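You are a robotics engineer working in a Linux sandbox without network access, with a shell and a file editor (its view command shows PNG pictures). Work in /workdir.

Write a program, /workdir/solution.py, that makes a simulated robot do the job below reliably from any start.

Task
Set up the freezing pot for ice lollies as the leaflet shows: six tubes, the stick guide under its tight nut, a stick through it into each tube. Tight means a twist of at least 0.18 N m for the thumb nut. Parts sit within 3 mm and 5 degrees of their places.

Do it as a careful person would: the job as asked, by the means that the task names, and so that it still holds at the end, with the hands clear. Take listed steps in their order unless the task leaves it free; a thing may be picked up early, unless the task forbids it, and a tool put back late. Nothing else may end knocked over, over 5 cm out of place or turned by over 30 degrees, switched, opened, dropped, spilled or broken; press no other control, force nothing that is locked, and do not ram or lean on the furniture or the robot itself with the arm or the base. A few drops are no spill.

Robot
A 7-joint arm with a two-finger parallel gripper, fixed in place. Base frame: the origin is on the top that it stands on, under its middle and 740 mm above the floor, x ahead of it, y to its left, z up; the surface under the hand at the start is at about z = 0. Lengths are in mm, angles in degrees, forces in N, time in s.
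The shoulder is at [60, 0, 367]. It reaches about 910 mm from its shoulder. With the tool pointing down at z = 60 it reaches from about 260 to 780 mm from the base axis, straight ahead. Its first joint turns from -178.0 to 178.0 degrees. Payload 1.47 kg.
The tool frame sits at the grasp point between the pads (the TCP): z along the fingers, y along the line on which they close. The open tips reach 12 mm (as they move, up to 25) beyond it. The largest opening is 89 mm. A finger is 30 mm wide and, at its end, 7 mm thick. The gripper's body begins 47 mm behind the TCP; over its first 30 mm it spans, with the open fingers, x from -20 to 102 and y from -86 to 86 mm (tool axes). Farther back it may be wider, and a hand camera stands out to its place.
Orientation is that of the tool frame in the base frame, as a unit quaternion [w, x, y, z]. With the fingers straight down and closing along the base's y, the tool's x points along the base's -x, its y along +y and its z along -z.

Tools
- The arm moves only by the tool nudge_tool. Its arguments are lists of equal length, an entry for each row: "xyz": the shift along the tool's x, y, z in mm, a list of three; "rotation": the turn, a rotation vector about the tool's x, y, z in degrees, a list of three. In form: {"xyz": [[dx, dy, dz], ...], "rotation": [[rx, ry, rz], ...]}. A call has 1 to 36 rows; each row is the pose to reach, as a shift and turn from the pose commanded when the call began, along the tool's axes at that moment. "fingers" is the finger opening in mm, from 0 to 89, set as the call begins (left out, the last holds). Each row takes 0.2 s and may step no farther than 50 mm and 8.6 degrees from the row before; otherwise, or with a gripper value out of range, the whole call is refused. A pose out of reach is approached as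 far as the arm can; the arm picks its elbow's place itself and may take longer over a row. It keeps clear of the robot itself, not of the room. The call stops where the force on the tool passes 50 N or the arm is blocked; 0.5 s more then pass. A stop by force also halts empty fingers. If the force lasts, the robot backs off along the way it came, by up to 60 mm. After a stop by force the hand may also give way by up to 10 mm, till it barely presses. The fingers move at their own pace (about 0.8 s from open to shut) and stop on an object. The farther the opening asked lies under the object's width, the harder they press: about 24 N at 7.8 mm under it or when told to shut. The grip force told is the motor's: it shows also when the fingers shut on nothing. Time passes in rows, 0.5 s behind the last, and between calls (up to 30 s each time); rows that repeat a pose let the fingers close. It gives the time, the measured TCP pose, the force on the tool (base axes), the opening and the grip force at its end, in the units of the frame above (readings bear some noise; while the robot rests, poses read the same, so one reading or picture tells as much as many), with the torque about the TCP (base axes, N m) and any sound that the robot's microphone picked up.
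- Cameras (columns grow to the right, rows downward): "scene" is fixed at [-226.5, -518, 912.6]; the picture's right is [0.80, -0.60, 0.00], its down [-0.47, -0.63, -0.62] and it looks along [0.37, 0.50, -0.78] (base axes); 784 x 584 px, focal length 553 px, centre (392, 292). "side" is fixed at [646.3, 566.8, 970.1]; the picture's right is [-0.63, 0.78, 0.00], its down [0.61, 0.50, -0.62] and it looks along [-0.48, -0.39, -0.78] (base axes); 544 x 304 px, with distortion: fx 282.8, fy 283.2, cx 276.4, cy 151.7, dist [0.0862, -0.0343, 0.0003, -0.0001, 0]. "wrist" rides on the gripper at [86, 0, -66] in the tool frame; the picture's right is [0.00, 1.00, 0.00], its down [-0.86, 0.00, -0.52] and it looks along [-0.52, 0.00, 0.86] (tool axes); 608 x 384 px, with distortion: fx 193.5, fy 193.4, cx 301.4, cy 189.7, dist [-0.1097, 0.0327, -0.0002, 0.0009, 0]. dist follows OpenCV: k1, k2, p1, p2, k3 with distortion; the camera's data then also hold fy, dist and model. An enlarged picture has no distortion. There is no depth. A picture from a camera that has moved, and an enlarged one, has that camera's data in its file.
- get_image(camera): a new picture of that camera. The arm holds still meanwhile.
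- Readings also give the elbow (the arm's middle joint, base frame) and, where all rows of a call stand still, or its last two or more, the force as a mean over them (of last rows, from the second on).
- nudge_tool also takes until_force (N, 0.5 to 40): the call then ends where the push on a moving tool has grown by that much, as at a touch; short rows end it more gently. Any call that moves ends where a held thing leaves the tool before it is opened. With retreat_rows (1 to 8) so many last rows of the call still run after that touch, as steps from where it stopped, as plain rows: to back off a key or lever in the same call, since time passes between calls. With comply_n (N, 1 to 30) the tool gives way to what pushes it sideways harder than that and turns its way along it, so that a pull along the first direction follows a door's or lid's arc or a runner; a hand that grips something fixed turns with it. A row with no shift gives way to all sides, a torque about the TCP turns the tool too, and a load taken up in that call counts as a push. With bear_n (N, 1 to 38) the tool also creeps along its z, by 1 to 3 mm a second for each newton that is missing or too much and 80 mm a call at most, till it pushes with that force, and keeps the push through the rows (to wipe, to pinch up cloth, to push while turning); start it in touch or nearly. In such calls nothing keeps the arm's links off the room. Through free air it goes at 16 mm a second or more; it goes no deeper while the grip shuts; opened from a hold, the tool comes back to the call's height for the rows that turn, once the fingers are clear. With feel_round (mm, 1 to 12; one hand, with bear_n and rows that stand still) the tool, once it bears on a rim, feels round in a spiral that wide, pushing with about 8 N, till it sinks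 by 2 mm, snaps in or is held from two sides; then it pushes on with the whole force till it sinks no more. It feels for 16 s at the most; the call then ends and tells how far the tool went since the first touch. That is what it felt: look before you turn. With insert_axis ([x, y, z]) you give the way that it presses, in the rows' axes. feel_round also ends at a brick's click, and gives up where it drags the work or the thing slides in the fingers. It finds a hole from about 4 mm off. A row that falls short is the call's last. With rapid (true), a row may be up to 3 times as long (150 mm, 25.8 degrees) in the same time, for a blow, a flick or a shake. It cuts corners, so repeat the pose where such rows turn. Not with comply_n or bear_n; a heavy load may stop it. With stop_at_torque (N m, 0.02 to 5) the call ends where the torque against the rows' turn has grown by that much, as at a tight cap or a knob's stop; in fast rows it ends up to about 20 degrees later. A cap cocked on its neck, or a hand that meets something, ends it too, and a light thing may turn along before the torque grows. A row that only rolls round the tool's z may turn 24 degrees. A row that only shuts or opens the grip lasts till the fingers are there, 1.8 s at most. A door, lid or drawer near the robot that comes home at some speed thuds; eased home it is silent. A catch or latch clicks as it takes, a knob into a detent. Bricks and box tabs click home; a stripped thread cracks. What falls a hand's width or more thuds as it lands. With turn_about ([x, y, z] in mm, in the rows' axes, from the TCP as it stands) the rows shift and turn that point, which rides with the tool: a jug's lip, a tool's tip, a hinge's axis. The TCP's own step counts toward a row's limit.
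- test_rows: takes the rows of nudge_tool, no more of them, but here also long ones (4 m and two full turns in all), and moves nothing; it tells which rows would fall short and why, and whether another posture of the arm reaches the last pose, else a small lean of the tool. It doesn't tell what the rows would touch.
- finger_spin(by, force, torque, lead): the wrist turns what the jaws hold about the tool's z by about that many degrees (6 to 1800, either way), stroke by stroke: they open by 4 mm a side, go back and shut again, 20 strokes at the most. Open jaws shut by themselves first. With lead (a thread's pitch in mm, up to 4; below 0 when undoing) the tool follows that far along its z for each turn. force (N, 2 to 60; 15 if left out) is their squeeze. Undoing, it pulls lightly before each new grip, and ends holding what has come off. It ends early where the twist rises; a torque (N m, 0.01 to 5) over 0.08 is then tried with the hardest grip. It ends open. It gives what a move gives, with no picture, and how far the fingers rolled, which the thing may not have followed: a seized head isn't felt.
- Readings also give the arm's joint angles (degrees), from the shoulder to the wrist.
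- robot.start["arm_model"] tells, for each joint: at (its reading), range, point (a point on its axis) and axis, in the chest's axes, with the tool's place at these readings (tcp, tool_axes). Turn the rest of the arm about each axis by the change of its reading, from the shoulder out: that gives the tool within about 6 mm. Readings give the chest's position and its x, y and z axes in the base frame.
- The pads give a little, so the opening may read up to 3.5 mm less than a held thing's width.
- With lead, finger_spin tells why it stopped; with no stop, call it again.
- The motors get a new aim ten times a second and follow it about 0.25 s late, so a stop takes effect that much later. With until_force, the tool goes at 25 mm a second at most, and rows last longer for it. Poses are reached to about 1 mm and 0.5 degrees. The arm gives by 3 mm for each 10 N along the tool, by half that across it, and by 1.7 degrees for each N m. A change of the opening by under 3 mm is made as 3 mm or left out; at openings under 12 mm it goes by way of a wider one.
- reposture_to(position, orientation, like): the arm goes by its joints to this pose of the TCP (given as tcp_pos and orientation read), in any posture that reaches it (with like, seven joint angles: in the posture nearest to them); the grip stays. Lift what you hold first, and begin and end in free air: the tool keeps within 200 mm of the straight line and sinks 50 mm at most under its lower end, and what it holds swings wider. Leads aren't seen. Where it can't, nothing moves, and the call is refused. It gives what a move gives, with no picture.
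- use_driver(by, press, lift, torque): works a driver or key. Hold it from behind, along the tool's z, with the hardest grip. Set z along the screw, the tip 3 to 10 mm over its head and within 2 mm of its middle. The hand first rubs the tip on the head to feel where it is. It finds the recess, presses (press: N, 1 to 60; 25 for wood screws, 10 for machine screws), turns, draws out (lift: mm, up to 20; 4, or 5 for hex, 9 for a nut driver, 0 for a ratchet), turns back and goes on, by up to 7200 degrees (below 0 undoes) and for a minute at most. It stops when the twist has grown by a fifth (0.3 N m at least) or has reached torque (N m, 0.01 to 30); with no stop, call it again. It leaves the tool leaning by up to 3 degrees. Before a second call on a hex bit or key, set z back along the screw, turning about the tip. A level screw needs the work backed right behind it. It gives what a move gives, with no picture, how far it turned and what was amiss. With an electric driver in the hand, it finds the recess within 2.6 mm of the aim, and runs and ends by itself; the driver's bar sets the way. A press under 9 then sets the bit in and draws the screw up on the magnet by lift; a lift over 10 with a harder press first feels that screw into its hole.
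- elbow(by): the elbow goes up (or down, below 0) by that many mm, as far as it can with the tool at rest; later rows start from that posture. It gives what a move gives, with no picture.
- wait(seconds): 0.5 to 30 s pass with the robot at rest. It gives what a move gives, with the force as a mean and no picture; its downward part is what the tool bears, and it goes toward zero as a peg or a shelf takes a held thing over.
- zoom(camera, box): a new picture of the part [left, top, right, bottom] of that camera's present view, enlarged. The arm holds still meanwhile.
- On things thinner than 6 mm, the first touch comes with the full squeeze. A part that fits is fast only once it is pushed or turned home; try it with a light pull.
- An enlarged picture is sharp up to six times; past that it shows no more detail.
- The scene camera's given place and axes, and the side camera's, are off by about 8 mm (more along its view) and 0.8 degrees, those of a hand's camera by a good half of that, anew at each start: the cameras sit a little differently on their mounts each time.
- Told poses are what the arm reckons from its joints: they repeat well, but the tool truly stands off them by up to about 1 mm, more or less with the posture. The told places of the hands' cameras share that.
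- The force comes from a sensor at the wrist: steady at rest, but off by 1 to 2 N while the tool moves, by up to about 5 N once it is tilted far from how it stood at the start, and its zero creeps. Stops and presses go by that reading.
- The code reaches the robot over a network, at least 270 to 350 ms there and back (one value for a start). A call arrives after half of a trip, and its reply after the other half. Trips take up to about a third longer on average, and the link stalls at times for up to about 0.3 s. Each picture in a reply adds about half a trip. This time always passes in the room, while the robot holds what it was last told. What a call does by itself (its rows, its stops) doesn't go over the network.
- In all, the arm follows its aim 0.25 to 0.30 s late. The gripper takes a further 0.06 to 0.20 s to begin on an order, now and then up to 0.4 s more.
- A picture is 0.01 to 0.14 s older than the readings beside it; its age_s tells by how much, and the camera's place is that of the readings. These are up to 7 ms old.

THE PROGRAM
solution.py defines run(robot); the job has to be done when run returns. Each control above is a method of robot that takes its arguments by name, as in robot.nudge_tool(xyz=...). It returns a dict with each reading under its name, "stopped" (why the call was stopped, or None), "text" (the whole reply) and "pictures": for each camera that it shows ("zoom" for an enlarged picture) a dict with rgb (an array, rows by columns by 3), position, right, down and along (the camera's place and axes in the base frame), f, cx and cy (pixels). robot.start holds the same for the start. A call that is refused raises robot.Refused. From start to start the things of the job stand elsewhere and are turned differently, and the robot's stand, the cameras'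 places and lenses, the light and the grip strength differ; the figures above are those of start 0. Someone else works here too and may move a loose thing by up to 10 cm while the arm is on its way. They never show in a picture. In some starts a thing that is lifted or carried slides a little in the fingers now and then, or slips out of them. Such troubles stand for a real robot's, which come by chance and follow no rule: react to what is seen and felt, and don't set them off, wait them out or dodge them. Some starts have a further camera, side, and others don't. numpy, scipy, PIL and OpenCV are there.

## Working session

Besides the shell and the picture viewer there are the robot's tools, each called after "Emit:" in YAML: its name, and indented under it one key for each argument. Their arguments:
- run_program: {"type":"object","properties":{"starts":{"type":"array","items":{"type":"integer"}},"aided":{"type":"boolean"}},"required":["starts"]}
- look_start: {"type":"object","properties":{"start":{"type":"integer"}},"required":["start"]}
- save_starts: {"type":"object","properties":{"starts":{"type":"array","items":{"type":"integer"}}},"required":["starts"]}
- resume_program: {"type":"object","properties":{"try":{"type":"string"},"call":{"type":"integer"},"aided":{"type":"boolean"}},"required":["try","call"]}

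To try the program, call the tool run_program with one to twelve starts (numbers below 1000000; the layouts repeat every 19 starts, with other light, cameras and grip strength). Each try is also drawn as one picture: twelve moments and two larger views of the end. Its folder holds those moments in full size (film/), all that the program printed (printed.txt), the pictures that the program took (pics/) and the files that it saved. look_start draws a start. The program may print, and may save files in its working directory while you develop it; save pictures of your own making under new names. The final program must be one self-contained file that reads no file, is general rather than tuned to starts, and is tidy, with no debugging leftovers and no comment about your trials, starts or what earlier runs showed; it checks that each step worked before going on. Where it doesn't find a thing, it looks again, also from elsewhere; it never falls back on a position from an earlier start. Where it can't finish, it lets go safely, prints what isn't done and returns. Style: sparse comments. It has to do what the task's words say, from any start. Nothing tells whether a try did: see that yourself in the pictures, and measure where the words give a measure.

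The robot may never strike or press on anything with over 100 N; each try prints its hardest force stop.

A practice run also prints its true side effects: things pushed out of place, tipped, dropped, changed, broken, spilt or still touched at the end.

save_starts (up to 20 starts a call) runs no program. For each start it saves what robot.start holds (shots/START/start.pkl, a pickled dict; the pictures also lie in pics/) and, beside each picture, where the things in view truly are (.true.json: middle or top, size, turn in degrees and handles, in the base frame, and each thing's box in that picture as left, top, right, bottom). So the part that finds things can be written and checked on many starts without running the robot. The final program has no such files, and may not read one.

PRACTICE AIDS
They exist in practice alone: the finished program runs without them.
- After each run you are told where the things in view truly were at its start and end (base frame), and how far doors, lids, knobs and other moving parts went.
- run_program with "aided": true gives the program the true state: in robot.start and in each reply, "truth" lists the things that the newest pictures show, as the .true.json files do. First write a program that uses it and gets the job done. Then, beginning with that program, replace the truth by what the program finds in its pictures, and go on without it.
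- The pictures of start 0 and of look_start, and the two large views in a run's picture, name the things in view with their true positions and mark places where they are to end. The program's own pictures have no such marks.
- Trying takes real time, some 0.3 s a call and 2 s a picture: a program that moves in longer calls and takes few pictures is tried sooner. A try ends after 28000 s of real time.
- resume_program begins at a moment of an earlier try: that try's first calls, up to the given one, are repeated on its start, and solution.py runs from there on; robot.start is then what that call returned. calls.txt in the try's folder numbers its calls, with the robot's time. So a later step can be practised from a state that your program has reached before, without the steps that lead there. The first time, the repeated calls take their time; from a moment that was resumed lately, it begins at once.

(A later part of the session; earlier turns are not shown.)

```bash
cd /workdir && cat src/e_job.py
```

```text
class Worker:
    """Looks at the table and moves about over it without touching anything."""

    def __init__(self, robot):
        self.robot, self.arm, self.camera = robot, Arm(robot), Camera()
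        picture, axes = robot.start['pictures']['wrist'], frame(self.arm.at)
        self.lens = ((picture['position'] - self.arm.at[:3]) @ axes,
                     np.array([picture[key] for key in ('right', 'down', 'along')]) @ axes)
        self.table, self.fixtures = np.zeros((1, 2), np.float32), [STAND]
        self.things, self.pot, self.hold, self.calibrated = [], None, None, False
        self.tubes, self.sticks, self.guide_on, self.nut_on, self.tight = set(), set(), False, False, False
        self.pot_yaw, self.in_block, self.phantoms, self.tried = 0, 6, [], []
        self.turns = cycle((0, 22, -11, 11))

    def boxes(self, *without):
        boxes = [box for thing in self.fixtures + self.things if thing not in without for box in solids(thing)]
        if self.pot:
            boxes += solids(self.pot, SOLIDS['pot'] + [(*RING * SIXFOLD[k], 0, 0, 14, 84) for k in self.tubes]
                            + [(*RING * SIXFOLD[k], 0, 0, 4, 132) for k in self.sticks]
                            + [(0, 0, 0, 0, 66, 98)] * self.guide_on + [(0, 0, 0, 0, 17, 112)] * self.nut_on)
        return np.array(boxes, float)

    def travel(self, q, lowest=None):
        """Goes to a pose in free air by the lowest way that is clear."""
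        arm, goal, boxes = self.arm, posture(q, TIGHT_FOLD), np.vstack([self.boxes(), (0, 0, 0, 0, 0, 2000, 30)])
        if goal is None:
            raise Trouble('a pose is out of reach')

        def gap(joints):
            return min(room(joints, arm.width, boxes, self.hold))

        def raised(q, z, inner, level):
            azimuth, radius = polar(q)
            if q[2] > z - 15 and radius > inner:
                return []
            easy = np.clip(radius, max(inner, 310), 600)
            ways = [(max(radius, inner), *q[3:5]), (easy, *q[3:5]), (easy, q[3], 0)] * (not level) + [(450, azimuth, 0)]
            postures = (posture(pose(AXIS + r * unit(azimuth), max(z, q[2]), yaw, tilt)) for r, yaw, tilt in ways)
            return [next(joints for joints in postures if joints is not None)]

        if lowest is None:
            near = np.linalg.norm(q[:2] - arm.at[:2]) < 150
            lowest = min(q[2], arm.at[2]) if near else CARRY_Z + (self.hold.foot[2] if self.hold else 25)
        need, best, widest = min(20, gap(arm.joints) - 1, gap(goal) - 1), None, 2
        for level, z, inner in product((False, True), np.arange(lowest, 480, 30), (0, 330)):
            route = [arm.joints, *raised(arm.at, z, inner, level), *raised(q, z, inner, level), goal]
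            least = min(gap(a + (b - a) * f) for a, b in zip(route, route[1:]) for f in np.linspace(0, 1, 16))
            if least > widest + .5 or least > need:
                best, widest = route, least
            if least > need:
                break
        if not best:
            raise Trouble('there is no clear way')
        for joints in best[1:]:
            arm.swing(joints)

    def picture(self):
        return View(self.robot.get_image(camera='wrist')['pictures']['wrist'], self.camera, self.arm.width > 85)

    def zoom(self, points):
        """An enlarged picture that takes in these points."""
        axes = frame(self.arm.at)
        lens = View({**self.robot.start['pictures']['wrist'], 'position': self.arm.at[:3] + axes @ self.lens[0],
                     **dict(zip(('right', 'down', 'along'), self.lens[1] @ axes.T))}, self.camera)
        pixels, size = lens.project(points), np.array(lens.rgb.shape[1::-1])
        low, high = (pixels.min(0) - 6).clip(0, size - 40), (pixels.max(0) + 6).clip(40, size)
        box = [int(v) for v in (*low, *np.maximum(high, low + 30))]
        return View(self.robot.zoom(camera='wrist', box=box)['pictures']['zoom'], self.camera)

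    def zoom_on(self, xy, radius, *heights):
        return self.zoom(np.vstack([circle(np.r_[xy, z], radius)[0] for z in heights]))

    def all_of(self, *kinds):
        return [thing for thing in self.things if thing.kind in kinds]

    def inside_table(self, xy):
        return cv2.pointPolygonTest(self.table, tuple(xy), True)

    def overview(self, turn):
        """Wide pictures of the whole table from above everything on it."""
        def clear_of_walls(q):
            return abs(q[3]) < 25 or self.inside_table(q[:2]) > 70 and min(room(posture(q), 89, self.boxes())) > 30

        self.arm.grip(89)
        side, views = np.copysign(1, polar(self.arm.at)[0]), []
        for radius, tilt, azimuth in OVERVIEW:
            stances = (pose(AXIS + radius * unit(a), SURVEY_Z, a, tilt) for a in np.linspace(side * azimuth + turn, 0, 13))
            self.travel(next(filter(clear_of_walls, stances)), SURVEY_Z)
            views.append(self.picture())
            learn_colours(self.camera, views)
            self.table = table_outline(views, .6)
        return views

    def views_round(self, xy, radius, height, stances):
        """Enlarged pictures of a place, from each stance (turn, height, way back from it) that can be taken."""
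        views = []
        for turn, z, back in stances:
            yaw = polar(xy)[0] + turn
            for q in pose(xy - back * unit(yaw), z, yaw), pose(xy - back * unit(yaw), 310, yaw):
                joints = posture(q)
                if joints is not None and min(room(joints, self.arm.width, self.boxes())) > 20:
                    self.travel(q)
                    views.append(self.zoom_on(xy, radius, height))
                    break
        return views

    def note(self, kind, views, count=1):
        """Adds up to so many things of a kind to those known; tells how many were not found."""
        for _, xy, yaw in match(kind, views, *WORKSPACE, boxes=self.boxes()) if count else ():
            on_table = kind == 'leaflet' or self.inside_table(xy) > 12
            phantom = any(kind == other.kind and np.linalg.norm(xy - other.xy) < 10 for other in self.phantoms)
            if count and on_table and not phantom and clearance(np.array([[*xy, 0, 0]]), self.boxes()) > 4:
                self.things.append(Thing(kind, xy, yaw))
                count -= 1
        return count

    def note_propped_tubes(self, views, count):
        """Adds up to so many tubes that lie against or on other things; tells how many were not found."""
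        for tube in propped_tubes(views, self.boxes(*self.fixtures, *self.all_of('leaflet'))) if count else ():
            if count and all(np.linalg.norm(tube[:2] - other.xy) > 22 for other in self.all_of('fallen tube', 'propped tube')):
                close = self.views_round(tube[:2], 60, tube[2], ALL_ROUND)
                score, tube = fit_propped(close, tube) if len(close) > 1 else (0, tube)
                log('propped', round(score, 2), tube, len(close))
                if score > .55:
                    self.things.append(Thing('propped tube', tube[:2], tube[3], tube[2], tube[4]))
                    count -= 1
        return count

    def sticks_astray(self):
        return max(0, 6 - len(self.sticks) - self.in_block - len(self.all_of('fallen stick', 'propped stick')))

    def note_sticks(self, views):
        """Adds the sticks in the block and on the table; one that has slipped may also be back in its hole."""
        self.note('fallen stick', views, self.sticks_astray())
        for block in self.all_of('stick block'):
            self.things += [Thing('stick', block.point(*slot)) for slot in SLOTS]
            for view in self.views_round(block.xy, 100, 38, ALL_ROUND[::2]) if self.sticks_astray() else ():
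                self.measure(block, view)

    def note_propped_sticks(self):
        """Adds the sticks astray that rest on or against the pot or a block."""
        for support in self.pot, *self.all_of('stick block', 'tube block'):
            views = self.views_round(support.xy, 150, 40, ALL_ROUND) if self.sticks_astray() else []
            while self.sticks_astray() and len(views) > 2:
                score, stick = propped_stick(views, support.xy, self.boxes())
                log('propped stick', round(score, 2), stick, len(views))
                if score < .56:
                    break
                self.things.append(Thing('propped stick', stick[:2], stick[3], stick[2], stick[4]))

    def find_pot(self, views, centre, half, step=None):
        """Takes the pot's rough place from the views; tells whether it was seen."""
        boxes = [box for leaflet in self.all_of('leaflet') for box in solids(leaflet)]
        kinds = ['pot'] + ['filled pot', 'covered pot'] * self.calibrated
        found = [(*hit, kind) for kind in kinds for hit in match(kind, views, centre, half, step, boxes)]
        if found:
            _, xy, yaw, kind = max(found, key=lambda hit: hit[0])
            self.pot_yaw += wrap(yaw - self.pot_yaw, 60)
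            self.pot, self.guide_on = Thing('pot', xy, self.pot_yaw), kind == 'covered pot'
        return bool(found)

    def survey(self):
        """Finds everything on the table, looking again from elsewhere while something is missing."""
        views = []
        for again in False, True:
            turn = next(self.turns)
            views += self.overview(turn)
            learn_colours(self.camera, views)
            self.table, self.things, self.pot = table_outline(views, .7), [], None
            if not self.note('leaflet', views):
                self.fixtures = [STAND, wall_behind(self.things[0], self.table)]
                log('wall', self.fixtures[1])
            if not (self.things or again) or not self.find_pot(views, *WORKSPACE):
                continue
            if not self.calibrated:
                self.calibrate()
            for leaflet in self.things:
                for _, leaflet.xy, leaflet.yaw in match('leaflet', views, leaflet.xy, 25, 5):
                    break
            self.look_at_pot(polar(self.pot.xy)[0] + 3 * turn)
            self.note('tube block', views)
            missing = self.note('stick block', views)
            missing += self.note('guide', views, not self.guide_on) + self.note('nut', views, not self.nut_on)
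            tubes = self.note('fallen tube', views, self.note('tube', views, 6 - len(self.tubes)))
            self.note_sticks(views)
            if again:
                tubes = self.note_propped_tubes(views, tubes)
                self.note_propped_sticks()
            missing += tubes + self.sticks_astray()
            if not missing:
                return
        self.phantoms = []
        if not self.pot:
            raise Trouble('the pot was not found')

    def calibrate(self):
        """Finds how the camera really sits on the hand from several views of the empty pot."""
        views, sightings = [], []
        stances = (-110, 310, 100), (-70, 190, 50), (0, 310, 40), (70, 190, 90), (110, 310, 30)
        for view in self.views_round(self.pot.xy, POT_RADIUS + 20, POT_TOP, stances):
            for _, *rough in match('pot', [view], self.pot.xy, 24, 2)[:1]:
                views.append(view)
                sightings.append(fit_standing(view, pot_outline, *rough)[:2])
        if len(views) < 3:
            raise Trouble('the pot was not seen from enough sides')
        self.pot.xy, self.pot.yaw, self.calibrated = fit_mount(self.camera, views, sightings)
        if not self.calibrated:
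            self.camera.mount = np.zeros(6)
            raise Trouble('the views of the pot do not agree')

    def pot_views(self, yaws):
        """Poses with the camera over the pot and what is held above it."""
        hold = self.hold or Hold('', np.zeros(3), 0)
        for part, yaw in product((1, .5, 0), yaws):
            q = hold.tool_pose(self.pot.xy, max(CARRY_Z, 220 - hold.foot[2]), yaw)
            eye = q[:3] + frame(q) @ self.lens[0]
            ahead = (eye[2] - 70) * np.tan(np.radians(8 - min(0, hold.tilt)))
            q[:2] += part * (self.pot.xy + ahead * unit(yaw) - eye[:2])
            joints = posture(q)
            if joints is not None and min(room(joints, self.arm.width, self.boxes(), self.hold)) > 8:
                yield q

    def look_at_pot(self, yaw):
        """Measures where the pot stands and what is in it, from elsewhere if one view is not enough."""
        for attempt in range(4):
            yaws = [yaw] + [polar(self.pot.xy)[0] + turn for turn in (0, 60, -60, 120, -120)]
            q = next(self.pot_views(np.roll(yaws, -max(0, attempt - 1))), None)
            if q is None:
                break
            self.travel(q)
            view = self.zoom_on(self.pot.xy, POT_RADIUS + 18, POT_TOP, 84)
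            if self.find_pot([view], self.pot.xy, 12, 2) and (self.read_guide if self.guide_on else self.read_holes)(view):
                return
            self.find_pot([self.picture()], self.pot.xy, 130)
        raise Trouble('the pot cannot be made out')

    def holes(self):
        return self.pot.xy + RING * unit(self.pot.yaw + np.arange(6) * 60)

    def read_guide(self, view):
        pot = self.pot
        pot.xy, pot.yaw, met = fit_standing(view, guide_outline, pot.xy, pot.yaw, SEAT['guide'])
        brass = share(view, 'brass', circle(np.r_[pot.xy, 114], 11)[0])
        hub = share(view, 'red', circle(np.r_[pot.xy, 97.5], 14.5)[0])
        canes = [share(view, 'cane', np.array([[*xy, z] for z in range(104, 122)])) for xy in self.holes()]
        log('covered', pot, round(met, 2), round(brass, 2), round(hub, 2), np.round(canes, 2))
        if met > .5:
            self.nut_on = brass > .4 or (self.nut_on and hub < .6)
            self.sticks = {k for k in range(6) if canes[k] > .5}
        return met > .5

    def read_holes(self, view):
        pot, filled, empty = self.pot, set(), set()
        pot.xy = fit_standing(view, lambda eye: pot_outline(eye, ()), pot.xy, pot.yaw)[0]
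        for _ in range(2):
            for k, xy in enumerate(self.holes()):
                blue = share(view, 'blue', np.vstack([circle(np.r_[xy, POT_TOP], r)[0] for r in (4, 7, 10, 12)]))
                as_hole = fit_standing(view, hole_outline, xy, 0)[2]
                mouth, _, as_tube = fit_standing(view, tube_outline, xy, 0, SEAT['tube'])
                if blue > .2 and as_hole > .8:
                    empty.add(k)
                elif blue < .2 and as_tube > max(.6, as_hole - .1) and np.linalg.norm(mouth - xy) < 3.5:
                    filled.add(k)
            pot.xy, pot.yaw, met = fit_standing(view, lambda eye: pot_outline(eye, empty, filled), pot.xy, pot.yaw)
        log('pot', pot, round(met, 2), filled, empty)
        if met > .5:
            self.tubes = (self.tubes | filled) - empty
        return met > .5

    def look_at(self, thing):
        """Measures a loose thing from close by, a standing stick by its block."""
        seen = self.all_of('stick block')[0] if thing.kind == 'stick' else thing
        if seen.kind in CLOSE_LOOKS:
            _, radius, height = CLOSE_LOOKS[seen.kind]
            self.measure(seen, self.zoom_on(seen.xy, radius + 22, 0, height))

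    def measure(self, thing, view):
        outline, radius, _ = CLOSE_LOOKS[thing.kind]
        found = match(thing.kind, [view], thing.xy, 16, 1 if radius < 70 else 2)
        if not found:
            self.phantoms.append(thing)
            raise Trouble(f'the {thing.kind} is no longer there')
        _, xy, yaw = found[0]
        xy, yaw, met = fit_standing(view, outline, xy, yaw) if outline else fit_lying(view, thing.kind, xy, yaw)
        log('close', thing, '->', xy, round(yaw, 1), round(found[0][0], 2), round(met, 2))
        if met < .4:
            raise Trouble(f'the {thing.kind} cannot be made out')
        period = TEMPLATES[thing.kind][1]
        thing.xy, thing.yaw, thing.doubtful = xy, thing.yaw + (wrap(yaw - thing.yaw, period) if period else 0), met < .8
        if thing.kind == 'stick block':
            self.read_block(view, thing)

    def read_block(self, view, block):
        for stick in self.all_of('stick'):
            stick.xy = min((block.point(*slot) for slot in SLOTS), key=lambda xy: np.linalg.norm(xy - stick.xy))
            hole = share(view, 'black', circle(np.r_[stick.xy, 38], 1.2)[0])
            shaft = share(view, 'bamboo', np.array([[*stick.xy, z] for z in range(60, 120)]))
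            if hole > .5 and shaft < .6:
                self.things.remove(stick)
        self.in_block = len(self.all_of('stick'))
```

```bash
cd /workdir && cat src/f_steps.py
```

```text
class Job(Worker):
    """Handles the parts, step by step."""

    def failures(self, xy):
        """The grasps that have come to nothing near this place."""
        return [old for old in self.tried if np.linalg.norm(xy - old[:2]) < 20]

    def plan(self, thing, options=grasps):
        """The best grasp of the first group that has a possible one, or None."""
        boxes = self.boxes(thing)

        def rate(grasp):
            q = grasp.pose
            failures = sum(abs(wrap(q[3] - old[3])) < 35 and q[4] == old[4] for old in self.failures(q[:2]))
            scores = [merit(moved(q, shift), GRIPS[grasp.grip][0], boxes) for shift in {(0, 0, 0), grasp.way_out}]
            return None if None in scores or failures > 1 else min(scores) - abs(wrap(q[3] - self.arm.at[3])) / 90 - 6 * failures

        return next((grasp for group in options(thing) for grasp in ranked(group, rate)), None)

    def hover(self, thing, options):
        """Goes over a thing and measures it until the best grasp lies right below; gives that grasp."""
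        arm, grasp = self.arm, self.plan(thing, options)
        for _ in range(3):
            if not grasp:
                break
            if arm.width > GRIPS[grasp.grip][0] + 3:
                arm.grip(GRIPS[grasp.grip][0])
            self.tried.append(grasp.pose)
            self.travel(moved(grasp.pose, HOVER * UP))
            self.look_at(thing)
            self.tried.pop()
            grasp = thing in self.things and self.plan(thing, options)
            if grasp:
                change = moved(grasp.pose, HOVER * UP) - arm.at
                if np.linalg.norm(change[:3]) < 20 and abs(wrap(change[3:])).max() < 12:
                    return grasp
        raise NoGrasp(f'the hand cannot get at the {thing.kind}')

    def check_nut(self, nut, q):
        """Pinches the air over a nut's grasp; a nut caught that way stands on its edge and is pushed over."""
        arm, boxes = self.arm, self.boxes(nut)
        arm.feel(moved(q, 15 * UP), 6, 5)
        if not arm.grip(0) and arm.width < 3:
            return arm.grip(GRIPS['nut'][0])
        if abs(arm.width - HEIGHT['nut']) < 3:
            arm.grip(27)
            arm.move(moved(q, 20 * UP))
            ends = [moved(q, np.r_[28 * unit(q[3] + side), 0]) for side in (90, -90)]
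            arm.feel(moved(max(ends, key=lambda end: merit(end, 27, boxes) or 0), 20 * UP))
        raise Trouble('the nut stood on its edge')

    def pick(self, thing, options=grasps):
        arm, grasp = self.arm, self.hover(thing, options)
        wide, width, depth = GRIPS[grasp.grip]
        self.tried.append(grasp.pose)
        arm.move(moved(grasp.pose, HOVER * UP), fingers=wide)
        above = moved(grasp.pose, (depth + 22) * UP)
        arm.move(above, 10)
        goal = arm.corrected(above) - above + grasp.pose
        if thing.kind == 'nut' and thing.doubtful:
            self.check_nut(thing, goal)
        if grasp.grip in ('fallen stick', 'propped stick'):  # so thin that the fingertips have to be on what it lies on
            arm.feel(moved(goal, -10 * UP), 2.5, 1.5)
        else:
            arm.feel(goal, 6, 5)
        if arm.at[2] > grasp.pose[2] + 3:
            raise Trouble(f'the fingers met something on the way to the {thing.kind}')
        arm.grip(0)
        if abs(arm.width - width) > 2.5:
            arm.grip(wide)
            raise Trouble(f'the fingers missed the {thing.kind}')
        grasp.hold.foot += (grasp.pose[2] - arm.at[2]) * UP @ frame(grasp.pose)
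        if any(grasp.way_out) and any(arm.feel(moved(arm.aim, shift), 8, 5) for shift in (grasp.way_out, 45 * UP)):
            raise Trouble(f'the {thing.kind} is caught')
        self.tried.pop()
        self.things.remove(thing)
        self.hold = grasp.hold
        self.in_block -= thing.kind == 'stick'
        arm.move(moved(arm.aim, HOVER * UP), 15)

    def let_go(self):
        arm = self.arm
        arm.grip(min(89, arm.width + 13))
        self.hold = None
        arm.move(moved(arm.aim, HOVER * UP), 20)

    def best_yaw(self, hold, xy, z, yaws, fold=FOLD):
        """The tool's yaw that leaves most room for setting a part down at this place, or None."""
        boxes = self.boxes()

        def rate(yaw):
            score = merit(hold.tool_pose(xy, z, yaw), min(89, hold.width + 13), boxes, max(HOVER, CARRY_Z - z), fold)
            return None if score is None else score - abs(wrap(yaw - self.arm.at[3])) / 180

        return next(iter(ranked(yaws, rate)), None)

    def place_of(self, hole):
        return self.pot.xy if hole is None else self.holes()[hole]

    def distance_of(self, hole):
        return polar(self.place_of(hole))[1]

    def way_in(self, hold):
        """A free hole (None for the post) and the tool's yaw for fitting a part held this way, or None."""
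        taken = dict(tube=self.tubes, stick=self.sticks).get(hold.kind)
        yaws = polar(self.pot.xy)[0] + np.arange(-160, 161, 20)
        if hold.kind == 'guide':
            yaws = self.pot.yaw - hold.turn + np.arange(6) * 60
        for hole in [None] if taken is None else sorted(set(range(6)) - taken, key=self.distance_of):
            yaw = self.best_yaw(hold, self.place_of(hole), SEAT[hold.kind], yaws, TIGHT_FOLD if hole is None else FOLD)
            if yaw is not None:
                return hole, yaw
        return None

    def fitting_grasps(self, thing):
        """The groups of grasps from which a part can be fitted, first those for the cramped holes near the stand."""
        def rate(group):
            hold = group[0].hold
            way = group[0].grip != 'eye' and not (thing.kind == 'nut' and hold.tilt) and self.way_in(hold)
            return -self.distance_of(way[0]) if way else None

        return ranked(grasps(thing), rate)

    def free_spots(self, radius):
        """Clear places on the table that the hand reaches well, the roomiest first."""
        boxes = self.boxes()
        places = [AXIS + r * unit(azimuth) for r in range(300, 560, 30) for azimuth in range(-100, 101, 4)]

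        def rate(xy):
            free = min(clearance(np.array([[*xy, 0, radius]]), boxes), self.inside_table(xy) - radius)
            return None if free < 20 else min(free, 110) - np.linalg.norm(xy - self.arm.at[:2]) / 30

        return ranked(places, rate)

    def put_down(self, suits=lambda thing: True):
        """Sets what is held on a clear place, a lying part in line with the arm; gives it as a thing."""
        hold, arm = self.hold, self.arm
        for xy in self.free_spots(CLOSE_LOOKS[hold.kind][1]):
            turns = np.array([0, 180]) - hold.turn if hold.kind.startswith('fallen') else np.arange(-120, 121, 30)
            yaw = self.best_yaw(hold, xy, 0, polar(xy)[0] + turns)
            if yaw is not None and suits(Thing(hold.kind, xy, yaw + hold.turn)):
                break
        else:
            raise Trouble(f'there is no room to put the {hold.kind} down')
        self.travel(hold.tool_pose(xy, HOVER, yaw))
        arm.move(hold.tool_pose(xy, 20, yaw), 10)
        arm.feel(hold.tool_pose(xy, -4, yaw), 3, 2)
        self.things.append(Thing(hold.kind, xy, yaw + hold.turn))
        self.let_go()
        return self.things[-1]

    def lay_stick_down(self):
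        """Leans a held stick over as far as the hand can and lets it go with its foot on the table."""
        hold, arm, boxes = self.hold, self.arm, self.boxes()
        for xy, tilt in product(self.free_spots(70)[:30], (65, 50) if hold.tilt < 30 else (0,)):
            azimuth = polar(xy)[0]
            leaning = Hold('stick', hold.foot, tilt)
            foot = xy + 60 * unit(azimuth) * np.sign(tilt - hold.tilt)
            if merit(leaning.tool_pose(foot, 3, azimuth), 20, boxes) is not None:
                self.travel(leaning.tool_pose(foot, HOVER + 60, azimuth))
                arm.move(leaning.tool_pose(foot, 30, azimuth), 10)
                arm.feel(leaning.tool_pose(foot, 0, azimuth), 2, 2)
                return self.let_go()
        raise Trouble('there is no room to lay the stick down')

    def open_end(self, tube):
        """The heading of a lying tube's open end, which is the darker one when looked into."""
        light = {}
        for heading in tube.yaw, tube.yaw + 180:
            end = np.r_[tube.point(38 * np.cos(np.radians(heading - tube.yaw)), 0), 13]
            for turn in 0, 45, -45, 90, -90:
                q = pose(end[:2] + 120 * unit(heading) - 86 * unit(heading + turn), 130, heading + turn)
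                joints = posture(q)
                if joints is not None and min(room(joints, self.arm.width, self.boxes())) > 15:
                    self.travel(q)
                    view = self.zoom_on(tube.xy, 55, 0, 26)
                    disc = end + grid((0, 0), 5, 1) @ np.array([[*unit(heading + 90), 0], UP])
                    light[heading] = min(np.mean(view.sample(view.colour, disc + np.r_[shift * unit(heading), 0])[..., 2])
                                         for shift in range(-6, 7, 2))
                    break
        log('ends', light)
        if len(light) < 2 or not np.ptp(list(light.values())) > .4:
            raise Trouble('the open end of a lying tube cannot be made out')
        return min(light, key=light.get)

    def raise_up(self, thing):
        """Takes a lying tube or stick so that it hangs upright from the fingers."""
        def options(laid):
            return (group for group in raising_grasps(laid) if group[0].hold.tilt in tilts)

        def can_be_raised(laid):
            return all(self.plan(Thing(laid.kind, laid.xy, laid.yaw + turn), options) for turn in (0, 180))

        self.pick(thing)
        holds = [grasp.hold for grasp, in raising_grasps(Thing(self.hold.kind, thing.xy))]
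        tilts = {hold.tilt for hold in holds if hold.kind == 'tube' or self.way_in(hold)}
        thing = self.put_down(can_be_raised)
        if thing.kind == 'fallen tube':
            self.look_at(thing)
            thing.yaw = self.open_end(thing)
        self.pick(thing, options)

    def take(self, kind):
        """Gets a part into the fingers in a way that lets it be fitted, by way of the table if need be."""
        def first(kind, options):
            nearest = sorted(self.all_of(kind), key=lambda thing: (len(self.failures(thing.xy)), np.linalg.norm(thing.xy - self.pot.xy)))
            return next((thing for thing in nearest if self.plan(thing, options)), None)

        if not (self.all_of('propped ' + kind) or self.fitting_grasps(Thing(kind, self.pot.xy))):
            raise Trouble(f'the hand cannot bring a {kind} to its place')
        for _ in range(8):
            with suppress(NoGrasp):
                if kind == 'stick' and (thing := first('propped stick', grasps) or first('fallen stick', grasps)):
                    self.raise_up(thing)
                elif thing := first('propped ' + kind, grasps):
                    self.raise_up(thing)
                    self.put_down()
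                elif thing := first(kind, self.fitting_grasps):
                    self.pick(thing, self.fitting_grasps)
                elif kind != 'stick' and (thing := first(kind, grasps)):
                    self.pick(thing)
                    self.put_down()
                elif thing := first('fallen ' + kind, grasps):
                    self.raise_up(thing)
                    self.put_down()
            if self.hold:
                return
            if not thing:
                break
        self.phantoms += self.all_of(kind, 'fallen ' + kind)
        raise Trouble(f'no {kind} was found that the hand can get at')

    def insert(self, kind, entry):
        """Takes a part and lowers it past the entry height to its seat in the pot; gives the hole."""
        self.take(kind)
        arm, hold, seat = self.arm, self.hold, SEAT[kind]

        def choose():
            way = self.way_in(hold)
            if not way:
                raise Trouble(f'the {kind} cannot be brought to its place')
            return way

        def gap():
            return (arm.at[:3] + frame(arm.at) @ hold.foot)[2] - seat

        for _ in range(3):
            hole, yaw = choose()
            for _ in range(2):
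                self.look_at_pot(yaw)
                hole, yaw = choose()
                if abs(wrap(yaw - arm.at[3])) < 15:
                    break
            xy = self.place_of(hole)
            self.travel(hold.tool_pose(xy, CARRY_Z, yaw))
            log(self.zoom_on(xy, 30, entry - 15, entry + 60).wide)
            above = hold.tool_pose(xy, entry + 20, yaw)
            arm.move(above, 10)
            goal = hold.tool_pose(xy, seat - 5, yaw) + arm.corrected(above) - above
            touched = arm.feel(goal, 3.5, 1.5 if entry - seat < 30 else 4)
            log('insert', kind, hole, xy, round(gap(), 1), touched)
            if gap() > min(10, (entry - seat) / 5):
                arm.search()
                log('searched', round(gap(), 1))
            if touched and gap() < min(20, (entry - seat) / 2):
                self.let_go()
                return hole
            arm.move(moved(arm.aim, (CARRY_Z - seat - gap()) * UP), 20)
        raise Trouble(f'the {kind} does not go into its place')

    def fit_tube(self):
        hole = self.insert('tube', SEAT['tube'] + HEIGHT['tube'])
        self.look_at_pot(self.arm.at[3])
        if hole not in self.tubes:
            raise Trouble('a tube is not in its hole')

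    def fit_guide(self):
        self.insert('guide', STUD_TOP)
        self.look_at_pot(self.arm.at[3])
        if not self.guide_on:
            raise Trouble('the guide is not on the post')

    def fit_nut(self):
        self.insert('nut', STUD_TOP)
        self.nut_on, self.tight = True, False
        self.look_at_pot(self.arm.at[3])
        if not self.nut_on:
            raise Trouble('the nut is not on the stud')

    def fit_stick(self):
        hole = self.insert('stick', STUD_TOP)
        self.look_at_pot(self.arm.at[3])
        if hole not in self.sticks:
            raise Trouble('a stick is not in its tube')

    def turn(self, angle, step, **options):
        """Turns the hand clockwise, going down with the thread; tells whether the torque stopped it."""
        arm, count = self.arm, int(abs(angle) / step) + 1
        change = np.array([0, 0, -PITCH * max(angle, 0) / 360, -angle, 0, 0])
        stopped = arm.rows([arm.aim + change * (i + 1) / count for i in range(count)], **options)
        if stopped and 'torque' not in stopped:
            raise Trouble(stopped)
        return bool(stopped)

    def turning_range(self):
        """The yaw at which a stroke on the nut begins, and how far it may go."""
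        boxes, azimuth = self.boxes(), polar(self.pot.xy)[0]
        for stroke, middle in product((160, 100, 40), (0, 20, -20, 40, -40, 60, -60, 90, -90, 120, -120)):
            yaws = azimuth + middle + np.arange(stroke / 2, -stroke / 2 - 21, -20)
            if all(merit(pose(self.pot.xy, NUT_GRIP_Z, yaw), 46, boxes, 50, TIGHT_FOLD) is not None for yaw in yaws):
                return yaws[0], stroke
        raise Trouble('there is no room to turn the nut')

    def wring(self, zero):
        """Turns on in small steps until the twist is enough; gives the most that it came to."""
        twists = [0]
        while len(twists) < 16 and max(twists) < TIGHT:
            self.turn(1.4, 1.5)
            twists.append(self.arm.reply['wrist_torque'][2] - zero)
        return max(twists)

    def nut_is_down(self):
        """Feels the height of the nut with the shut fingers."""
        arm, level = self.arm, STUD_TOP + fingertips(0)
        arm.grip(0)
        arm.move(pose(self.pot.xy, level + 14, arm.aim[3]), 10)
        arm.feel(pose(self.pot.xy, level - 4, arm.aim[3]), 3, 2)
        height = arm.at[2] - level
        log('nut height', height)
        arm.move(moved(arm.aim, 50 * UP), 20)
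        return height < 2.5

    def tighten_nut(self):
        arm = self.arm
        first, stroke = self.turning_range()
        self.travel(pose(self.pot.xy, NUT_GRIP_Z + 50, first))
        arm.grip(46)
        if arm.feel(pose(self.pot.xy, NUT_GRIP_Z, first), 6, 5):
            raise Trouble('the fingers met something on the way to the nut')
        twists = []
        for _ in range(3400 // stroke):
            zero = arm.reply['wrist_torque'][2]
            arm.grip(0)
            if abs(arm.width - GRIPS['nut'][1]) > 2.5:
                raise Trouble('the fingers missed the nut')
            twists.append(self.wring(zero) if self.turn(stroke, 8, stop_at_torque=.12) else 0)
            arm.grip(46)
            # A weak grip may slide round before the full twist is reached.
            tight = twists[-1] >= TIGHT or sum(twist > TIGHT_ENOUGH for twist in twists) > 2
            if tight:
                break
            arm.move(pose(self.pot.xy, NUT_GRIP_Z, arm.aim[3]))
            self.turn(-((first - arm.aim[3]) % 360), 20)
        log('tight', twists)
        arm.move(moved(arm.aim, 40 * UP), 20)
        self.tight = tight and self.nut_is_down()
        self.look_at_pot(arm.at[3])
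        if not self.tight:
            raise Trouble('the nut does not tighten')

    def left_to_do(self):
        steps = [(6 - len(self.tubes), self.fit_tube, 'put a tube into the pot'),
                 (not self.guide_on, self.fit_guide, 'put the stick guide on'),
                 (not self.nut_on, self.fit_nut, 'put the nut on'),
                 (not self.tight, self.tighten_nut, 'tighten the nut'),
                 (6 - len(self.sticks), self.fit_stick, 'put a stick in')]
        return [(step, words) for count, step, words in steps for _ in range(count)]

    def back_off(self):
        """Gets the hand empty and clear of the work."""
        arm = self.arm
        if 'left the tool' in (arm.reply['stopped'] or '') or arm.width < 3:
            self.hold = None
        if not self.hold:
            arm.grip(min(89, arm.width + 13))
        arm.rows(arm.line(moved(arm.aim, np.clip(260 - arm.aim[2], 0, 120) * UP), 20))
        azimuth, radius = polar(arm.aim)
        if radius < 330 and arm.aim[2] > 230:
            arm.rows(arm.line(moved(arm.aim, np.r_[(330 - radius) * unit(azimuth), 0]), 20))
        if self.hold:
            self.lay_stick_down() if self.hold.kind == 'stick' else self.put_down()

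    def work(self):
        """Does the steps in order; after a trouble it backs off and looks the table over again."""
        fewest, troubles = len(self.left_to_do()), 0
        while troubles < 10:
            try:
                self.back_off()
                self.survey()
                while self.left_to_do():
                    self.left_to_do()[0][0]()
                    if len(self.left_to_do()) < fewest:
                        fewest, troubles = len(self.left_to_do()), 0
                return
            except Exception as trouble:
                print('Trouble:', trouble)
                log(__import__('traceback').format_exc() * (not isinstance(trouble, Trouble)))
                troubles += 1

    def leave(self):
        for _ in range(3):
            try:
                return self.back_off()
            except (Trouble, self.robot.Refused) as trouble:
                print('Trouble:', trouble)
        self.arm.feel(moved(self.arm.aim, -self.arm.aim[2] * UP), 3)
        self.arm.grip(89)
        self.arm.rows(self.arm.line(moved(self.arm.aim, HOVER * UP), 20))


def run(robot):
    job = Job(robot)
    job.work()
    job.leave()
    undone = Counter(words for _, words in job.left_to_do())
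    print('Not done: ' + ', '.join(f'{words} ({count}x)' for words, count in undone.items()) if undone else 'Done.')
```

```bash
cd /workdir && cat src/a_geo.py src/d_arm.py src/d_plan.py
```

```text
"""Sets up the freezing pot: six tubes, the stick guide, its nut and six sticks.

Lengths are in mm and angles in degrees. A pose is [x, y, z, yaw, tilt, roll]; at zero the tool
points down with its camera toward +x, and a positive tilt raises the camera.
"""
from collections import Counter
from contextlib import suppress
from dataclasses import dataclass
from functools import cached_property
from itertools import cycle, product

import cv2
import numpy as np
from scipy import ndimage
from scipy.optimize import least_squares
from scipy.spatial.transform import Rotation

AXIS = np.array([60., 0.])
SHOULDER_Z, UPPER_ARM, FOREARM, WRIST_OFFSET, HAND_LENGTH = 367, 297.7, 351.2, 76, 247
FOLD, TIGHT_FOLD = 180.3, 186  # past the first, the arm makes up by swinging its elbow aside
MAST, MAST_ROOM = np.array([-122., 170.]), 103  # how near the elbow may come to the robot's mast
FLIP = np.diag([1., -1., -1.])
UP = np.array([0., 0., 1.])

RING, POT_RADIUS, HOLE_RADIUS, POT_TOP, STUD_TOP = 56, 90, 14.7, 58, 112
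HEIGHT = dict(tube=76, guide=12, nut=14, stick=120)
SEAT = dict(tube=8, guide=85.5, nut=105, stick=12)
PITCH, NUT_GRIP_Z = 1.25, 127
TIGHT, TIGHT_ENOUGH = .27, .22  # N m
SLOTS = list(product((-22, 22), (-45, 0, 45)))
CARRY_Z, SURVEY_Z = 150, 350
# Radius, tilt and azimuth of the wide views; the first two show how far the table reaches.
OVERVIEW = (350, 12, 24), (350, 12, -24), (350, 12, -72), (470, 42, -72), (470, 42, -24), (470, 42, 24), (470, 42, 72), (350, 12, 72)
ALL_ROUND = [(turn, 245, -35) for turn in (-120, -40, 40, 120)]
WORKSPACE = (420, 0), (560, 860)
TABLE_DEPTH = 900
LEAFLET_LEAN = np.tan(np.radians(30))


class Trouble(Exception):
    """A step did not go as planned."""


class NoGrasp(Trouble):
    """Seen from close by, a part cannot be taken as planned."""


def unit(angle):
    a = np.radians(angle)
    return np.stack([np.cos(a), np.sin(a)], -1)


def normalised(v):
    return v / np.linalg.norm(v, axis=-1, keepdims=True).clip(1e-6)


def wrap(angle, period=360):
    return (angle + period / 2) % period - period / 2


def bearing(v):
    return np.degrees(np.arctan2(v[1], v[0]))


def polar(p):
    d = np.asarray(p)[:2] - AXIS
    return bearing(d), np.hypot(*d)


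def ramp(x, low, high):
    return np.clip((x - low) / (high - low), 0, 1)


def pose(xy, z, yaw, tilt=0):
    return np.array([xy[0], xy[1], z, yaw, tilt, 0], float)


def moved(q, shift):
    return np.r_[q[:3] + shift, q[3:]]


def frame(q):
    return Rotation.from_euler('ZYX', [q[3], -q[4], q[5]], degrees=True).as_matrix() @ FLIP


def local(points, xy, yaw):
    """Table coordinates along and across a thing that stands at xy, turned by yaw."""
    d = np.asarray(points)[..., :2] - xy
    return d @ unit(yaw), d @ unit(yaw + 90)


@dataclass(eq=False)
class Thing:
    kind: str
    xy: np.ndarray
    yaw: float = 0.
    z: float = 0.  # of a propped part: the height of its middle and how steeply it rises
    slope: float = 0.
    doubtful: bool = False

    def point(self, x, y):
        return self.xy + x * unit(self.yaw) + y * unit(self.yaw + 90)


@dataclass
class Hold:
    """A part in the fingers: its foot in the tool frame, the tilt that sets it level, its turn and width."""
    kind: str
    foot: np.ndarray
    tilt: float
    turn: float = 0.
    width: float = 0.

    def tool_pose(self, xy, z, yaw):
        q = pose(xy, z, yaw, self.tilt)
        return moved(q, -frame(q) @ self.foot)


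# Solids are upright rounded boxes: x, y, half length, half width, corner radius, top.
SOLIDS = {
    'tube': [(0, 0, 0, 0, 14, 76)],
    'fallen tube': [(0, 0, 38, 14, 0, 28)],
    'propped tube': [(0, 0, 38, 14, 0, 86)],
    'nut': [(0, 0, 0, 0, 17, 14)],
    'guide': [(0, 0, 0, 0, 66, 12)],
    'stick': [(0, 0, 0, 0, 4, 128)],
    'fallen stick': [(0, 0, 60, 3, 0, 6)],
    'propped stick': [(0, 0, 60, 5, 0, 165)],
    'tube block': [(0, 0, 85, 56, 0, 32)],
    'stick block': [(0, 0, 40, 65, 0, 38)],
    'pot': [(0, 0, 0, 0, POT_RADIUS, POT_TOP), (0, 0, 0, 0, 15, 86), (0, 0, 0, 0, 11, 98), (0, 0, 0, 0, 4, STUD_TOP)],
    'leaflet': [(0, (z * LEAFLET_LEAN - z / 7) / 2, 210, 97 - (z * LEAFLET_LEAN + z / 7) / 2, 8, z + 18) for z in range(0, 260, 18)],
    'wall': [(0, 135, 2000, 100, 0, 2000)],
    'stand': [(-25, 45, 165, 182, 0, 100), (60, 0, 0, 0, 55, 250)]}

STAND = Thing('stand', np.zeros(2))

WRIST_HOUSING = (0, -58, 0, 48), (0, -72, -60, 38), (0, -55, -120, 40)

LOADS = {
    'tube': [(0, 0, z, 15) for z in (14, 30, 46, 62)],
    'fallen tube': [(x, 0, 14, 14) for x in (-26, 0, 26)],
    'nut': [(*10 * d, 8, 8) for d in SIXFOLD],
    'guide': [(*r * d, 8, 8) for d in SIXFOLD for r in (20, 40, 60)],
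    'stick': [(0, 0, z, 5) for z in range(5, 120, 10)],
    'fallen stick': [(x, 0, 3, 4) for x in range(-55, 60, 10)]}


def wall_behind(leaflet, table):
    """The wall along the table's edge to which the leaflet turns its back."""
    yaws = leaflet.yaw + np.arange(-30, 31)
    yaw = yaws[np.argmin(np.ptp(table @ unit(yaws).T, axis=0) * np.ptp(table @ unit(yaws + 90).T, axis=0))]
    depths = table @ unit(yaw + 90)
    return Thing('wall', min(depths.max(), depths.min() + TABLE_DEPTH) * unit(yaw + 90), yaw)


def solids(thing, shapes=None):
    return [(*thing.point(x, y), thing.yaw, *rest) for x, y, *rest in shapes or SOLIDS[thing.kind]]


def beside(points, boxes):
    """How far each point lies outside each solid, seen from above."""
    d = points[..., None, :2] - boxes[:, :2]
    along, across = (abs((d * unit(boxes[:, 2] + turn)).sum(-1)) - boxes[:, 3 + i] for i, turn in enumerate((0, 90)))
    return (np.hypot(along.clip(0), across.clip(0)) - boxes[:, 5]).clip(0)


def clearance(spheres, boxes):
    return (np.hypot(beside(spheres, boxes), (spheres[:, None, 2] - boxes[:, 6]).clip(0)) - spheres[:, None, 3]).min()


def fingertips(width):
    """How far the fingertips stand beyond the TCP at this opening."""
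    return np.sqrt(55 ** 2 - (width / 2 - 9) ** 2) - 29.1


def hand_spheres(width):
    """The fingers and the rest of the hand as spheres (x, y, z, radius) in the tool frame."""
    tip, half = fingertips(width), width / 2
    knuckle = 44 + .38 * width
    finger = [(x, half + 3.5, tip - back, 4) for x in (-12.5, 0, 12.5) for back in (4, 14, 25, 37)]
    finger += [(x, half + 8, tip - back, 7) for x in (-3, 3) for back in (14, 26, 38)]
    finger += [(0, half + 9 + f * (knuckle - half - 9), tip - 45 - 30 * f, 12 + 5 * f) for f in (0, .33, .66, 1)]
    body = [(0, y, z, r) for y in (-30, 0, 30) for z, r in ((-72, 27), (-100, 34), (-135, 42))]
    body += [(-42, 0, z, 22) for z in (-96, -114)] + [(62, 0, -110, 17), (95, 0, -85, 27), (0, 0, -180, 45), (0, 0, -235, 55)]
    return np.array(finger + [(x, -y, z, r) for x, y, z, r in finger], float), np.array(body, float)


def chain(joints):
    """The tool's place and axes, the elbow, the wrist and the forearm's axes for these joint angles."""
    offsets = [(0, 0, 0), (0, 0, 0), (0, 0, 293), (52.5, 0, 0), (-77.5, 0, 342.5), (0, 0, 0), (-76, 0, 97)]
    turns = Rotation.from_rotvec(np.eye(3)[[2, 1, 2, 1, 2, 1, 2]] * np.array(joints)[:, None], degrees=True).as_matrix()
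    points, axes = [np.r_[AXIS, SHOULDER_Z]], [np.eye(3)]
    for offset, turn in zip(offsets, turns):
        points.append(points[-1] + axes[-1] @ offset)
        axes.append(axes[-1] @ turn)
    return points[-1] + 150 * axes[-1][:, 2], axes[-1] * [-1, -1, 1], points[4], points[5], axes[5]


def mast_gap(joints):
    """How far the elbow, with its housing to one side, keeps from the robot's mast."""
    ends = Rotation.from_euler('ZYZ', joints[:3], degrees=True).apply([(52.5, 0, 293), (52.5, -92, 293)])
    return np.linalg.norm(AXIS + ends[:, :2] - MAST, axis=1).min() - MAST_ROOM


def solve(q, swivel, fold):
    """Joint angles for a pose, with the elbow swung aside by swivel and folded no further than fold, or None."""
    axes = frame(q)
    z = axes[:, 2]
    flange = q[:3] - HAND_LENGTH * z - np.r_[AXIS, SHOULDER_Z]
    outward = np.r_[unit(bearing(flange)), 0]
    link = np.cross(z, np.cross(UP, outward))
    for _ in range(8):
        link /= np.linalg.norm(link)
        wrist = flange - WRIST_OFFSET * link
        span = np.linalg.norm(wrist)
        if not 90 < span < 660:
            return None
        reach = min(span, 648)
        lift = np.arccos((UPPER_ARM ** 2 + reach ** 2 - FOREARM ** 2) / (2 * UPPER_ARM * reach))
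        bend = np.arccos((UPPER_ARM ** 2 + FOREARM ** 2 - reach ** 2) / (2 * UPPER_ARM * FOREARM))
        shoulder = np.degrees(np.arctan2(np.hypot(*wrist[:2]), wrist[2]) - lift) - 10.16
        elbow = 202.91 - np.degrees(bend)
        swung = Rotation.from_rotvec(swivel * wrist / span, degrees=True)
        upper, forearm = (swung * Rotation.from_euler(
            'ZY', [(bearing(wrist), shoulder), (bearing(wrist), shoulder + elbow)], degrees=True)).as_matrix()
        aside = forearm[:, 2] - (forearm[:, 2] @ z) * z
        if np.linalg.norm(aside) > .02:
            link = aside * np.sign(aside @ link)
    link /= np.linalg.norm(link)
    last = np.array([-link, np.cross(link, z), z]).T
    between, lean = forearm.T @ last, np.sign(shoulder)
    joints = np.array([bearing(lean * upper[:, 2]), lean * np.degrees(np.arccos(min(upper[2, 2], 1))),
                       bearing(lean * upper[2] * [-1, 1, 0]), elbow, bearing([between[1, 1], -between[0, 1]]),
                       bearing([between[2, 2], -between[2, 0]]), bearing(last.T @ -axes[:, 0])])
    within = span < 644 and abs(shoulder) < 112 and elbow < fold and abs(joints[4]) < 130
    if within and -90 < joints[5] < 170 and abs(joints[6]) < 160 and np.linalg.norm(chain(joints)[0] - q[:3]) < 4:
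        return joints
    return None


def posture(q, fold=FOLD):
    """Joint angles for a pose, with the elbow upright unless the mast is in its way, or None."""
    for swivel in 0, 12, -12, 24, -24, 36, -36:
        joints = solve(q, swivel, fold)
        if joints is None or mast_gap(joints) > 8:
            return joints
    return None


def room(joints, width, boxes, hold=None):
    """The least gaps to the solids: of the fingers with what they hold, and of the rest of the arm."""
    tcp, axes, elbow, wrist, forearm = chain(joints)
    fingers, body = hand_spheres(width)
    if hold:
        load = np.array(LOADS[hold.kind], float)
        load[:, :3] = hold.foot + load[:, :3] @ frame(pose((0, 0), 0, -hold.turn, hold.tilt))
        fingers = np.vstack([fingers, load])
    for spheres in fingers, body:
        spheres[:, :3] = tcp + spheres[:, :3] @ axes.T
    body = np.vstack([body, [(*wrist + f * (elbow - wrist), 55) for f in np.linspace(0, 1, 7)],
                      [(*wrist + forearm @ centre, radius) for *centre, radius in WRIST_HOUSING]])
    return clearance(fingers, boxes), min(clearance(body, boxes), (body[:, 2] - body[:, 3]).min(), 4 * mast_gap(joints))


class Arm:
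    """Moves the tool; aim is the pose last commanded, at the one last measured."""

    def __init__(self, robot):
        self.robot = robot
        self.read(robot.start)
        self.aim = self.at

    def read(self, reply):
        self.reply = reply
        self.joints, self.width = np.array(reply['joint angles']), reply['opening']
        self.at = self.pose_of(reply['tcp_pos'], Rotation.from_quat(np.roll(reply['orientation'], -1)).as_matrix())
        return reply['stopped']

    @staticmethod
    def pose_of(position, axes):
        return np.r_[position, Rotation.from_matrix(axes @ FLIP).as_euler('ZYX', degrees=True) * [1, -1, 1]]

    def rows(self, poses, **options):
        """Goes through the poses; tells why it stopped, if it did."""
        for i in range(0, len(poses), 36):
            part, axes = poses[i:i + 36], frame(self.aim)
            stopped = self.read(self.robot.nudge_tool(
                xyz=[((q[:3] - self.aim[:3]) @ axes).tolist() for q in part],
                rotation=[Rotation.from_matrix(axes.T @ frame(q)).as_rotvec(degrees=True).tolist() for q in part],
                **options))
            short = any(key.startswith('out of reach') for key in self.reply)
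            self.aim = self.at if stopped or short else part[-1]
            if stopped:
                return stopped
        return None

    def line(self, q, step):
        change = np.r_[q[:3] - self.aim[:3], wrap(q[3:] - self.aim[3:])]
        count = int(max(np.linalg.norm(change[:3]) / step, np.linalg.norm(change[3:]) / 7)) + 1
        return [self.aim + change * (i + 1) / count for i in range(count)]

    def move(self, q, step=40, **options):
        """A straight move that has to arrive."""
        stopped = self.rows(self.line(q, step), **options)
        if stopped or np.linalg.norm(self.at[:3] - q[:3]) > 5:
            raise Trouble(f'a move did not arrive ({stopped or "out of reach"})')

    def corrected(self, q):
        """The pose to command so as to be measured at q, given the present tracking error."""
        return q + np.r_[self.aim[:3] - self.at[:3], wrap(self.aim[3:] - self.at[3:])].clip(-2, 2)

    def feel(self, q, force=4, step=4):
        """A straight move that ends at a touch; tells whether it did."""
        stopped = self.rows(self.line(q, step), until_force=force)
        if stopped and 'as much as was asked' not in stopped:
            raise Trouble(stopped)
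        return bool(stopped)

    def search(self):
        """Feels round for the hole that what is held has just missed, and pushes it in."""
        self.rows([self.aim] * 2, bear_n=5, feel_round=3, insert_axis=(-UP @ frame(self.aim)).tolist())
        self.aim = self.at

    def grip(self, width):
        return self.rows([self.aim], fingers=width)

    def swing(self, joints):
        """Goes to a posture along the straight way between the joint angles."""
        start = self.joints
        legs = int(np.abs((joints - start) / [45, 50, 90, 70, 120, 70, 400]).max()) + 1
        for leg in range(legs):
            way = [start + (joints - start) * (leg + f) / legs for f in (.25, .5, .75, 1)]
            position, axes = chain(way[-1])[:2]
            try:
                stopped = self.read(self.robot.reposture_to(
                    position=position.tolist(), orientation=np.roll(Rotation.from_matrix(axes).as_quat(), 1).tolist(),
                    like=way[-1].tolist()))
            except self.robot.Refused:
                log('REFUSED', way[-1])
                for between in way:
                    self.move(self.pose_of(*chain(between)[:2]))
                    if np.abs(self.joints - between)[:4].max() > 25:
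                        raise Trouble('the arm has left its way')
                continue
            self.aim = self.at if stopped else self.pose_of(position, axes)
            if stopped:
                raise Trouble(stopped)


# For each grip: the opening to come with, the width held, how deep the pads reach below the point taken.
GRIPS = {'tube': (44, 25.7, 20), 'fallen tube': (48, 25.7, 10.5), 'nut': (50, 32.3, 12), 'guide': (89, 76.8, 10.3),
         'eye': (36, 18.7, 10), 'stick': (20, 5.9, 26), 'fallen stick': (28, 5.9, 2.2),
         'tube ends': (89, 76, 10), 'propped stick': (18, 5.9, 2.2)}
TILTS = (0, 10, -10, 20, -20, 30, -30, 45)
# The hand's turn and tilt on a lying part, and its tilt when that part is upright.
RAISINGS = (180, 50, -40), (0, -25, 65), (180, 60, -30), (180, 65, -25)
HOVER = 100


@dataclass
class Grasp:
    pose: np.ndarray
    hold: Hold
    grip: str
    way_out: tuple = (0, 0, 0)


def grasp_at(thing, grip, point, yaw, tilt, foot_z=0):
    """The grasp that has this point of a thing in the middle of the pads' part that meets it."""
    _, width, depth = GRIPS[grip]
    sine, cosine = abs(np.sin(np.radians(tilt))), np.cos(np.radians(tilt))
    span = min(32, depth / max(sine, 1e-6))
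    inside = [(span / 2 - 16) * np.sign(tilt), 0, fingertips(width) - (depth - span * sine / 2) / cosine]
    q = pose(point, point[2], yaw, tilt)
    q = moved(q, -frame(q) @ inside)
    foot = np.r_[thing.xy, foot_z]
    return Grasp(q, Hold(thing.kind, (foot - q[:3]) @ frame(q), tilt, thing.yaw - yaw, width), grip)


def skewed_grasp(thing, along, skew, turn, tilt):
    """A grasp of a lying part, which swings into line with the pads as they close."""
    point, heading = thing.point(along, 0), thing.yaw + skew
    aligned = Thing(thing.kind, point - along * unit(heading), heading)
    return grasp_at(aligned, thing.kind, np.r_[point, GRIPS[thing.kind][1] / 2], heading + turn, tilt)


def propped_grasps(tube, tilt):
    """Grasps across a tube that lies against or on something, and end to end if it lies level."""
    rise, run = np.sin(np.radians(tube.slope)), np.cos(np.radians(tube.slope))
    lowest = tube.z - 38 * abs(rise) - 13 * run
    ways = [('fallen tube', np.r_[tube.point(along * run, 0), tube.z + along * rise], 0) for along in range(-24, 25, 8)]
    if abs(tube.slope) < 9:
        ways += [('tube ends', np.r_[tube.point(0, aside), tube.z], 90) for aside in (0, 6, -6)]
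    for (grip, point, across), turn in product(ways, (0, 180)):
        yield grasp_at(Thing('fallen tube', tube.xy, tube.yaw), grip, point, tube.yaw + across + turn, tilt, lowest)


def drawing_grasps(stick, draw, inset, tilt):
    """Grasps this far in from a free end of a propped stick, which is then drawn out lengthwise."""
    for (heading, slope), turn in product(((stick.yaw, stick.slope), (stick.yaw + 180, -stick.slope)), (0, 180)):
        if slope > -8 and (inset > 5 or slope < 20):
            axis = rising(heading, slope)
            foot = np.r_[stick.xy, stick.z] - 60 * axis
            toppled = Thing('fallen stick', foot[:2] + 60 * unit(heading), heading)
            grasp = grasp_at(toppled, stick.kind, foot + (120 - inset) * axis + 6 * UP, heading + turn, tilt, foot[2] - 3)
            grasp.way_out = tuple(draw * rising(heading, max(slope, 3)))
            yield grasp


def grasps(thing):
    """Groups of grasps, the plainest first: the hand leans out toward far things and back toward near ones."""
    outward = polar(thing.xy)[1] > 330
    for tilt in sorted(TILTS, key=lambda tilt: (abs(tilt), (tilt > 0) != outward)):
        if thing.kind == 'guide':
            yaws = thing.yaw + np.arange(6) * 60
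            if tilt == 0:
                yield [grasp_at(thing, 'guide', np.r_[thing.xy, 12], yaw, 0) for yaw in yaws]
            yield [grasp_at(thing, 'eye', np.r_[thing.xy + RING * unit(yaw), 12], yaw + turn, tilt)
                   for yaw in yaws for turn in (0, 180)]
        elif thing.kind == 'propped tube':
            yield list(propped_grasps(thing, tilt))
        elif thing.kind == 'propped stick':
            for draw, inset in product((110, 60, 25), (18, 8, 0)):
                yield list(drawing_grasps(thing, draw, inset, tilt))
        elif thing.kind.startswith('fallen'):
            for alongs, skews in ((0,), (0,)), ((0, -18, 18), (0, -10, 10, -20, 20)):
                yield [skewed_grasp(thing, *choice, tilt) for choice in product(alongs, skews, (0, 180))]
        else:
            foot_z = 8 if thing.kind == 'stick' else 0
            point = np.r_[thing.xy, foot_z + HEIGHT[thing.kind]]
            yield [grasp_at(thing, thing.kind, point, yaw, tilt, foot_z) for yaw in range(0, 360, 10)]


def raising_grasps(thing):
    """Grasps near the forward end of a lying tube, or either end of a stick, from which tilting the hand stands it up."""
    kind, width = thing.kind.split()[1], GRIPS[thing.kind][1]
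    for (turn, tilt, upright), end in product(RAISINGS, (0, 180) if kind == 'stick' else (0,)):
        point, foot = (np.r_[thing.xy + along * unit(thing.yaw + end), width / 2] for along in (HEIGHT[kind] / 2 - 17, -HEIGHT[kind] / 2))
        q = grasp_at(thing, thing.kind, point, thing.yaw + end + turn, tilt).pose
        yield [Grasp(q, Hold(kind, (foot - q[:3]) @ frame(q), upright, 0, width), thing.kind)]


def merit(q, width, boxes, rise=HOVER, fold=FOLD):
    """How well the hand can go straight down to a pose: None if it cannot, else more is better."""
    joints, above = posture(q, fold), posture(moved(q, rise * UP), fold)
    if joints is None or above is None or np.abs(joints - above).max() > 70:
        return None
    fingers, body = room(joints, width, boxes)
    if fingers < 2 or body < 5:
        return None
    return min(fingers, 12) + min(body, 36) / 3 - (abs(joints[4]) + abs(joints[6])) / 60 - ramp(above[3], 170, 179)


def ranked(options, rate):
    rated = [(rate(option), option) for option in options]
    return [option for score, option in sorted(rated, key=lambda r: -(r[0] or 0)) if score is not None]
```

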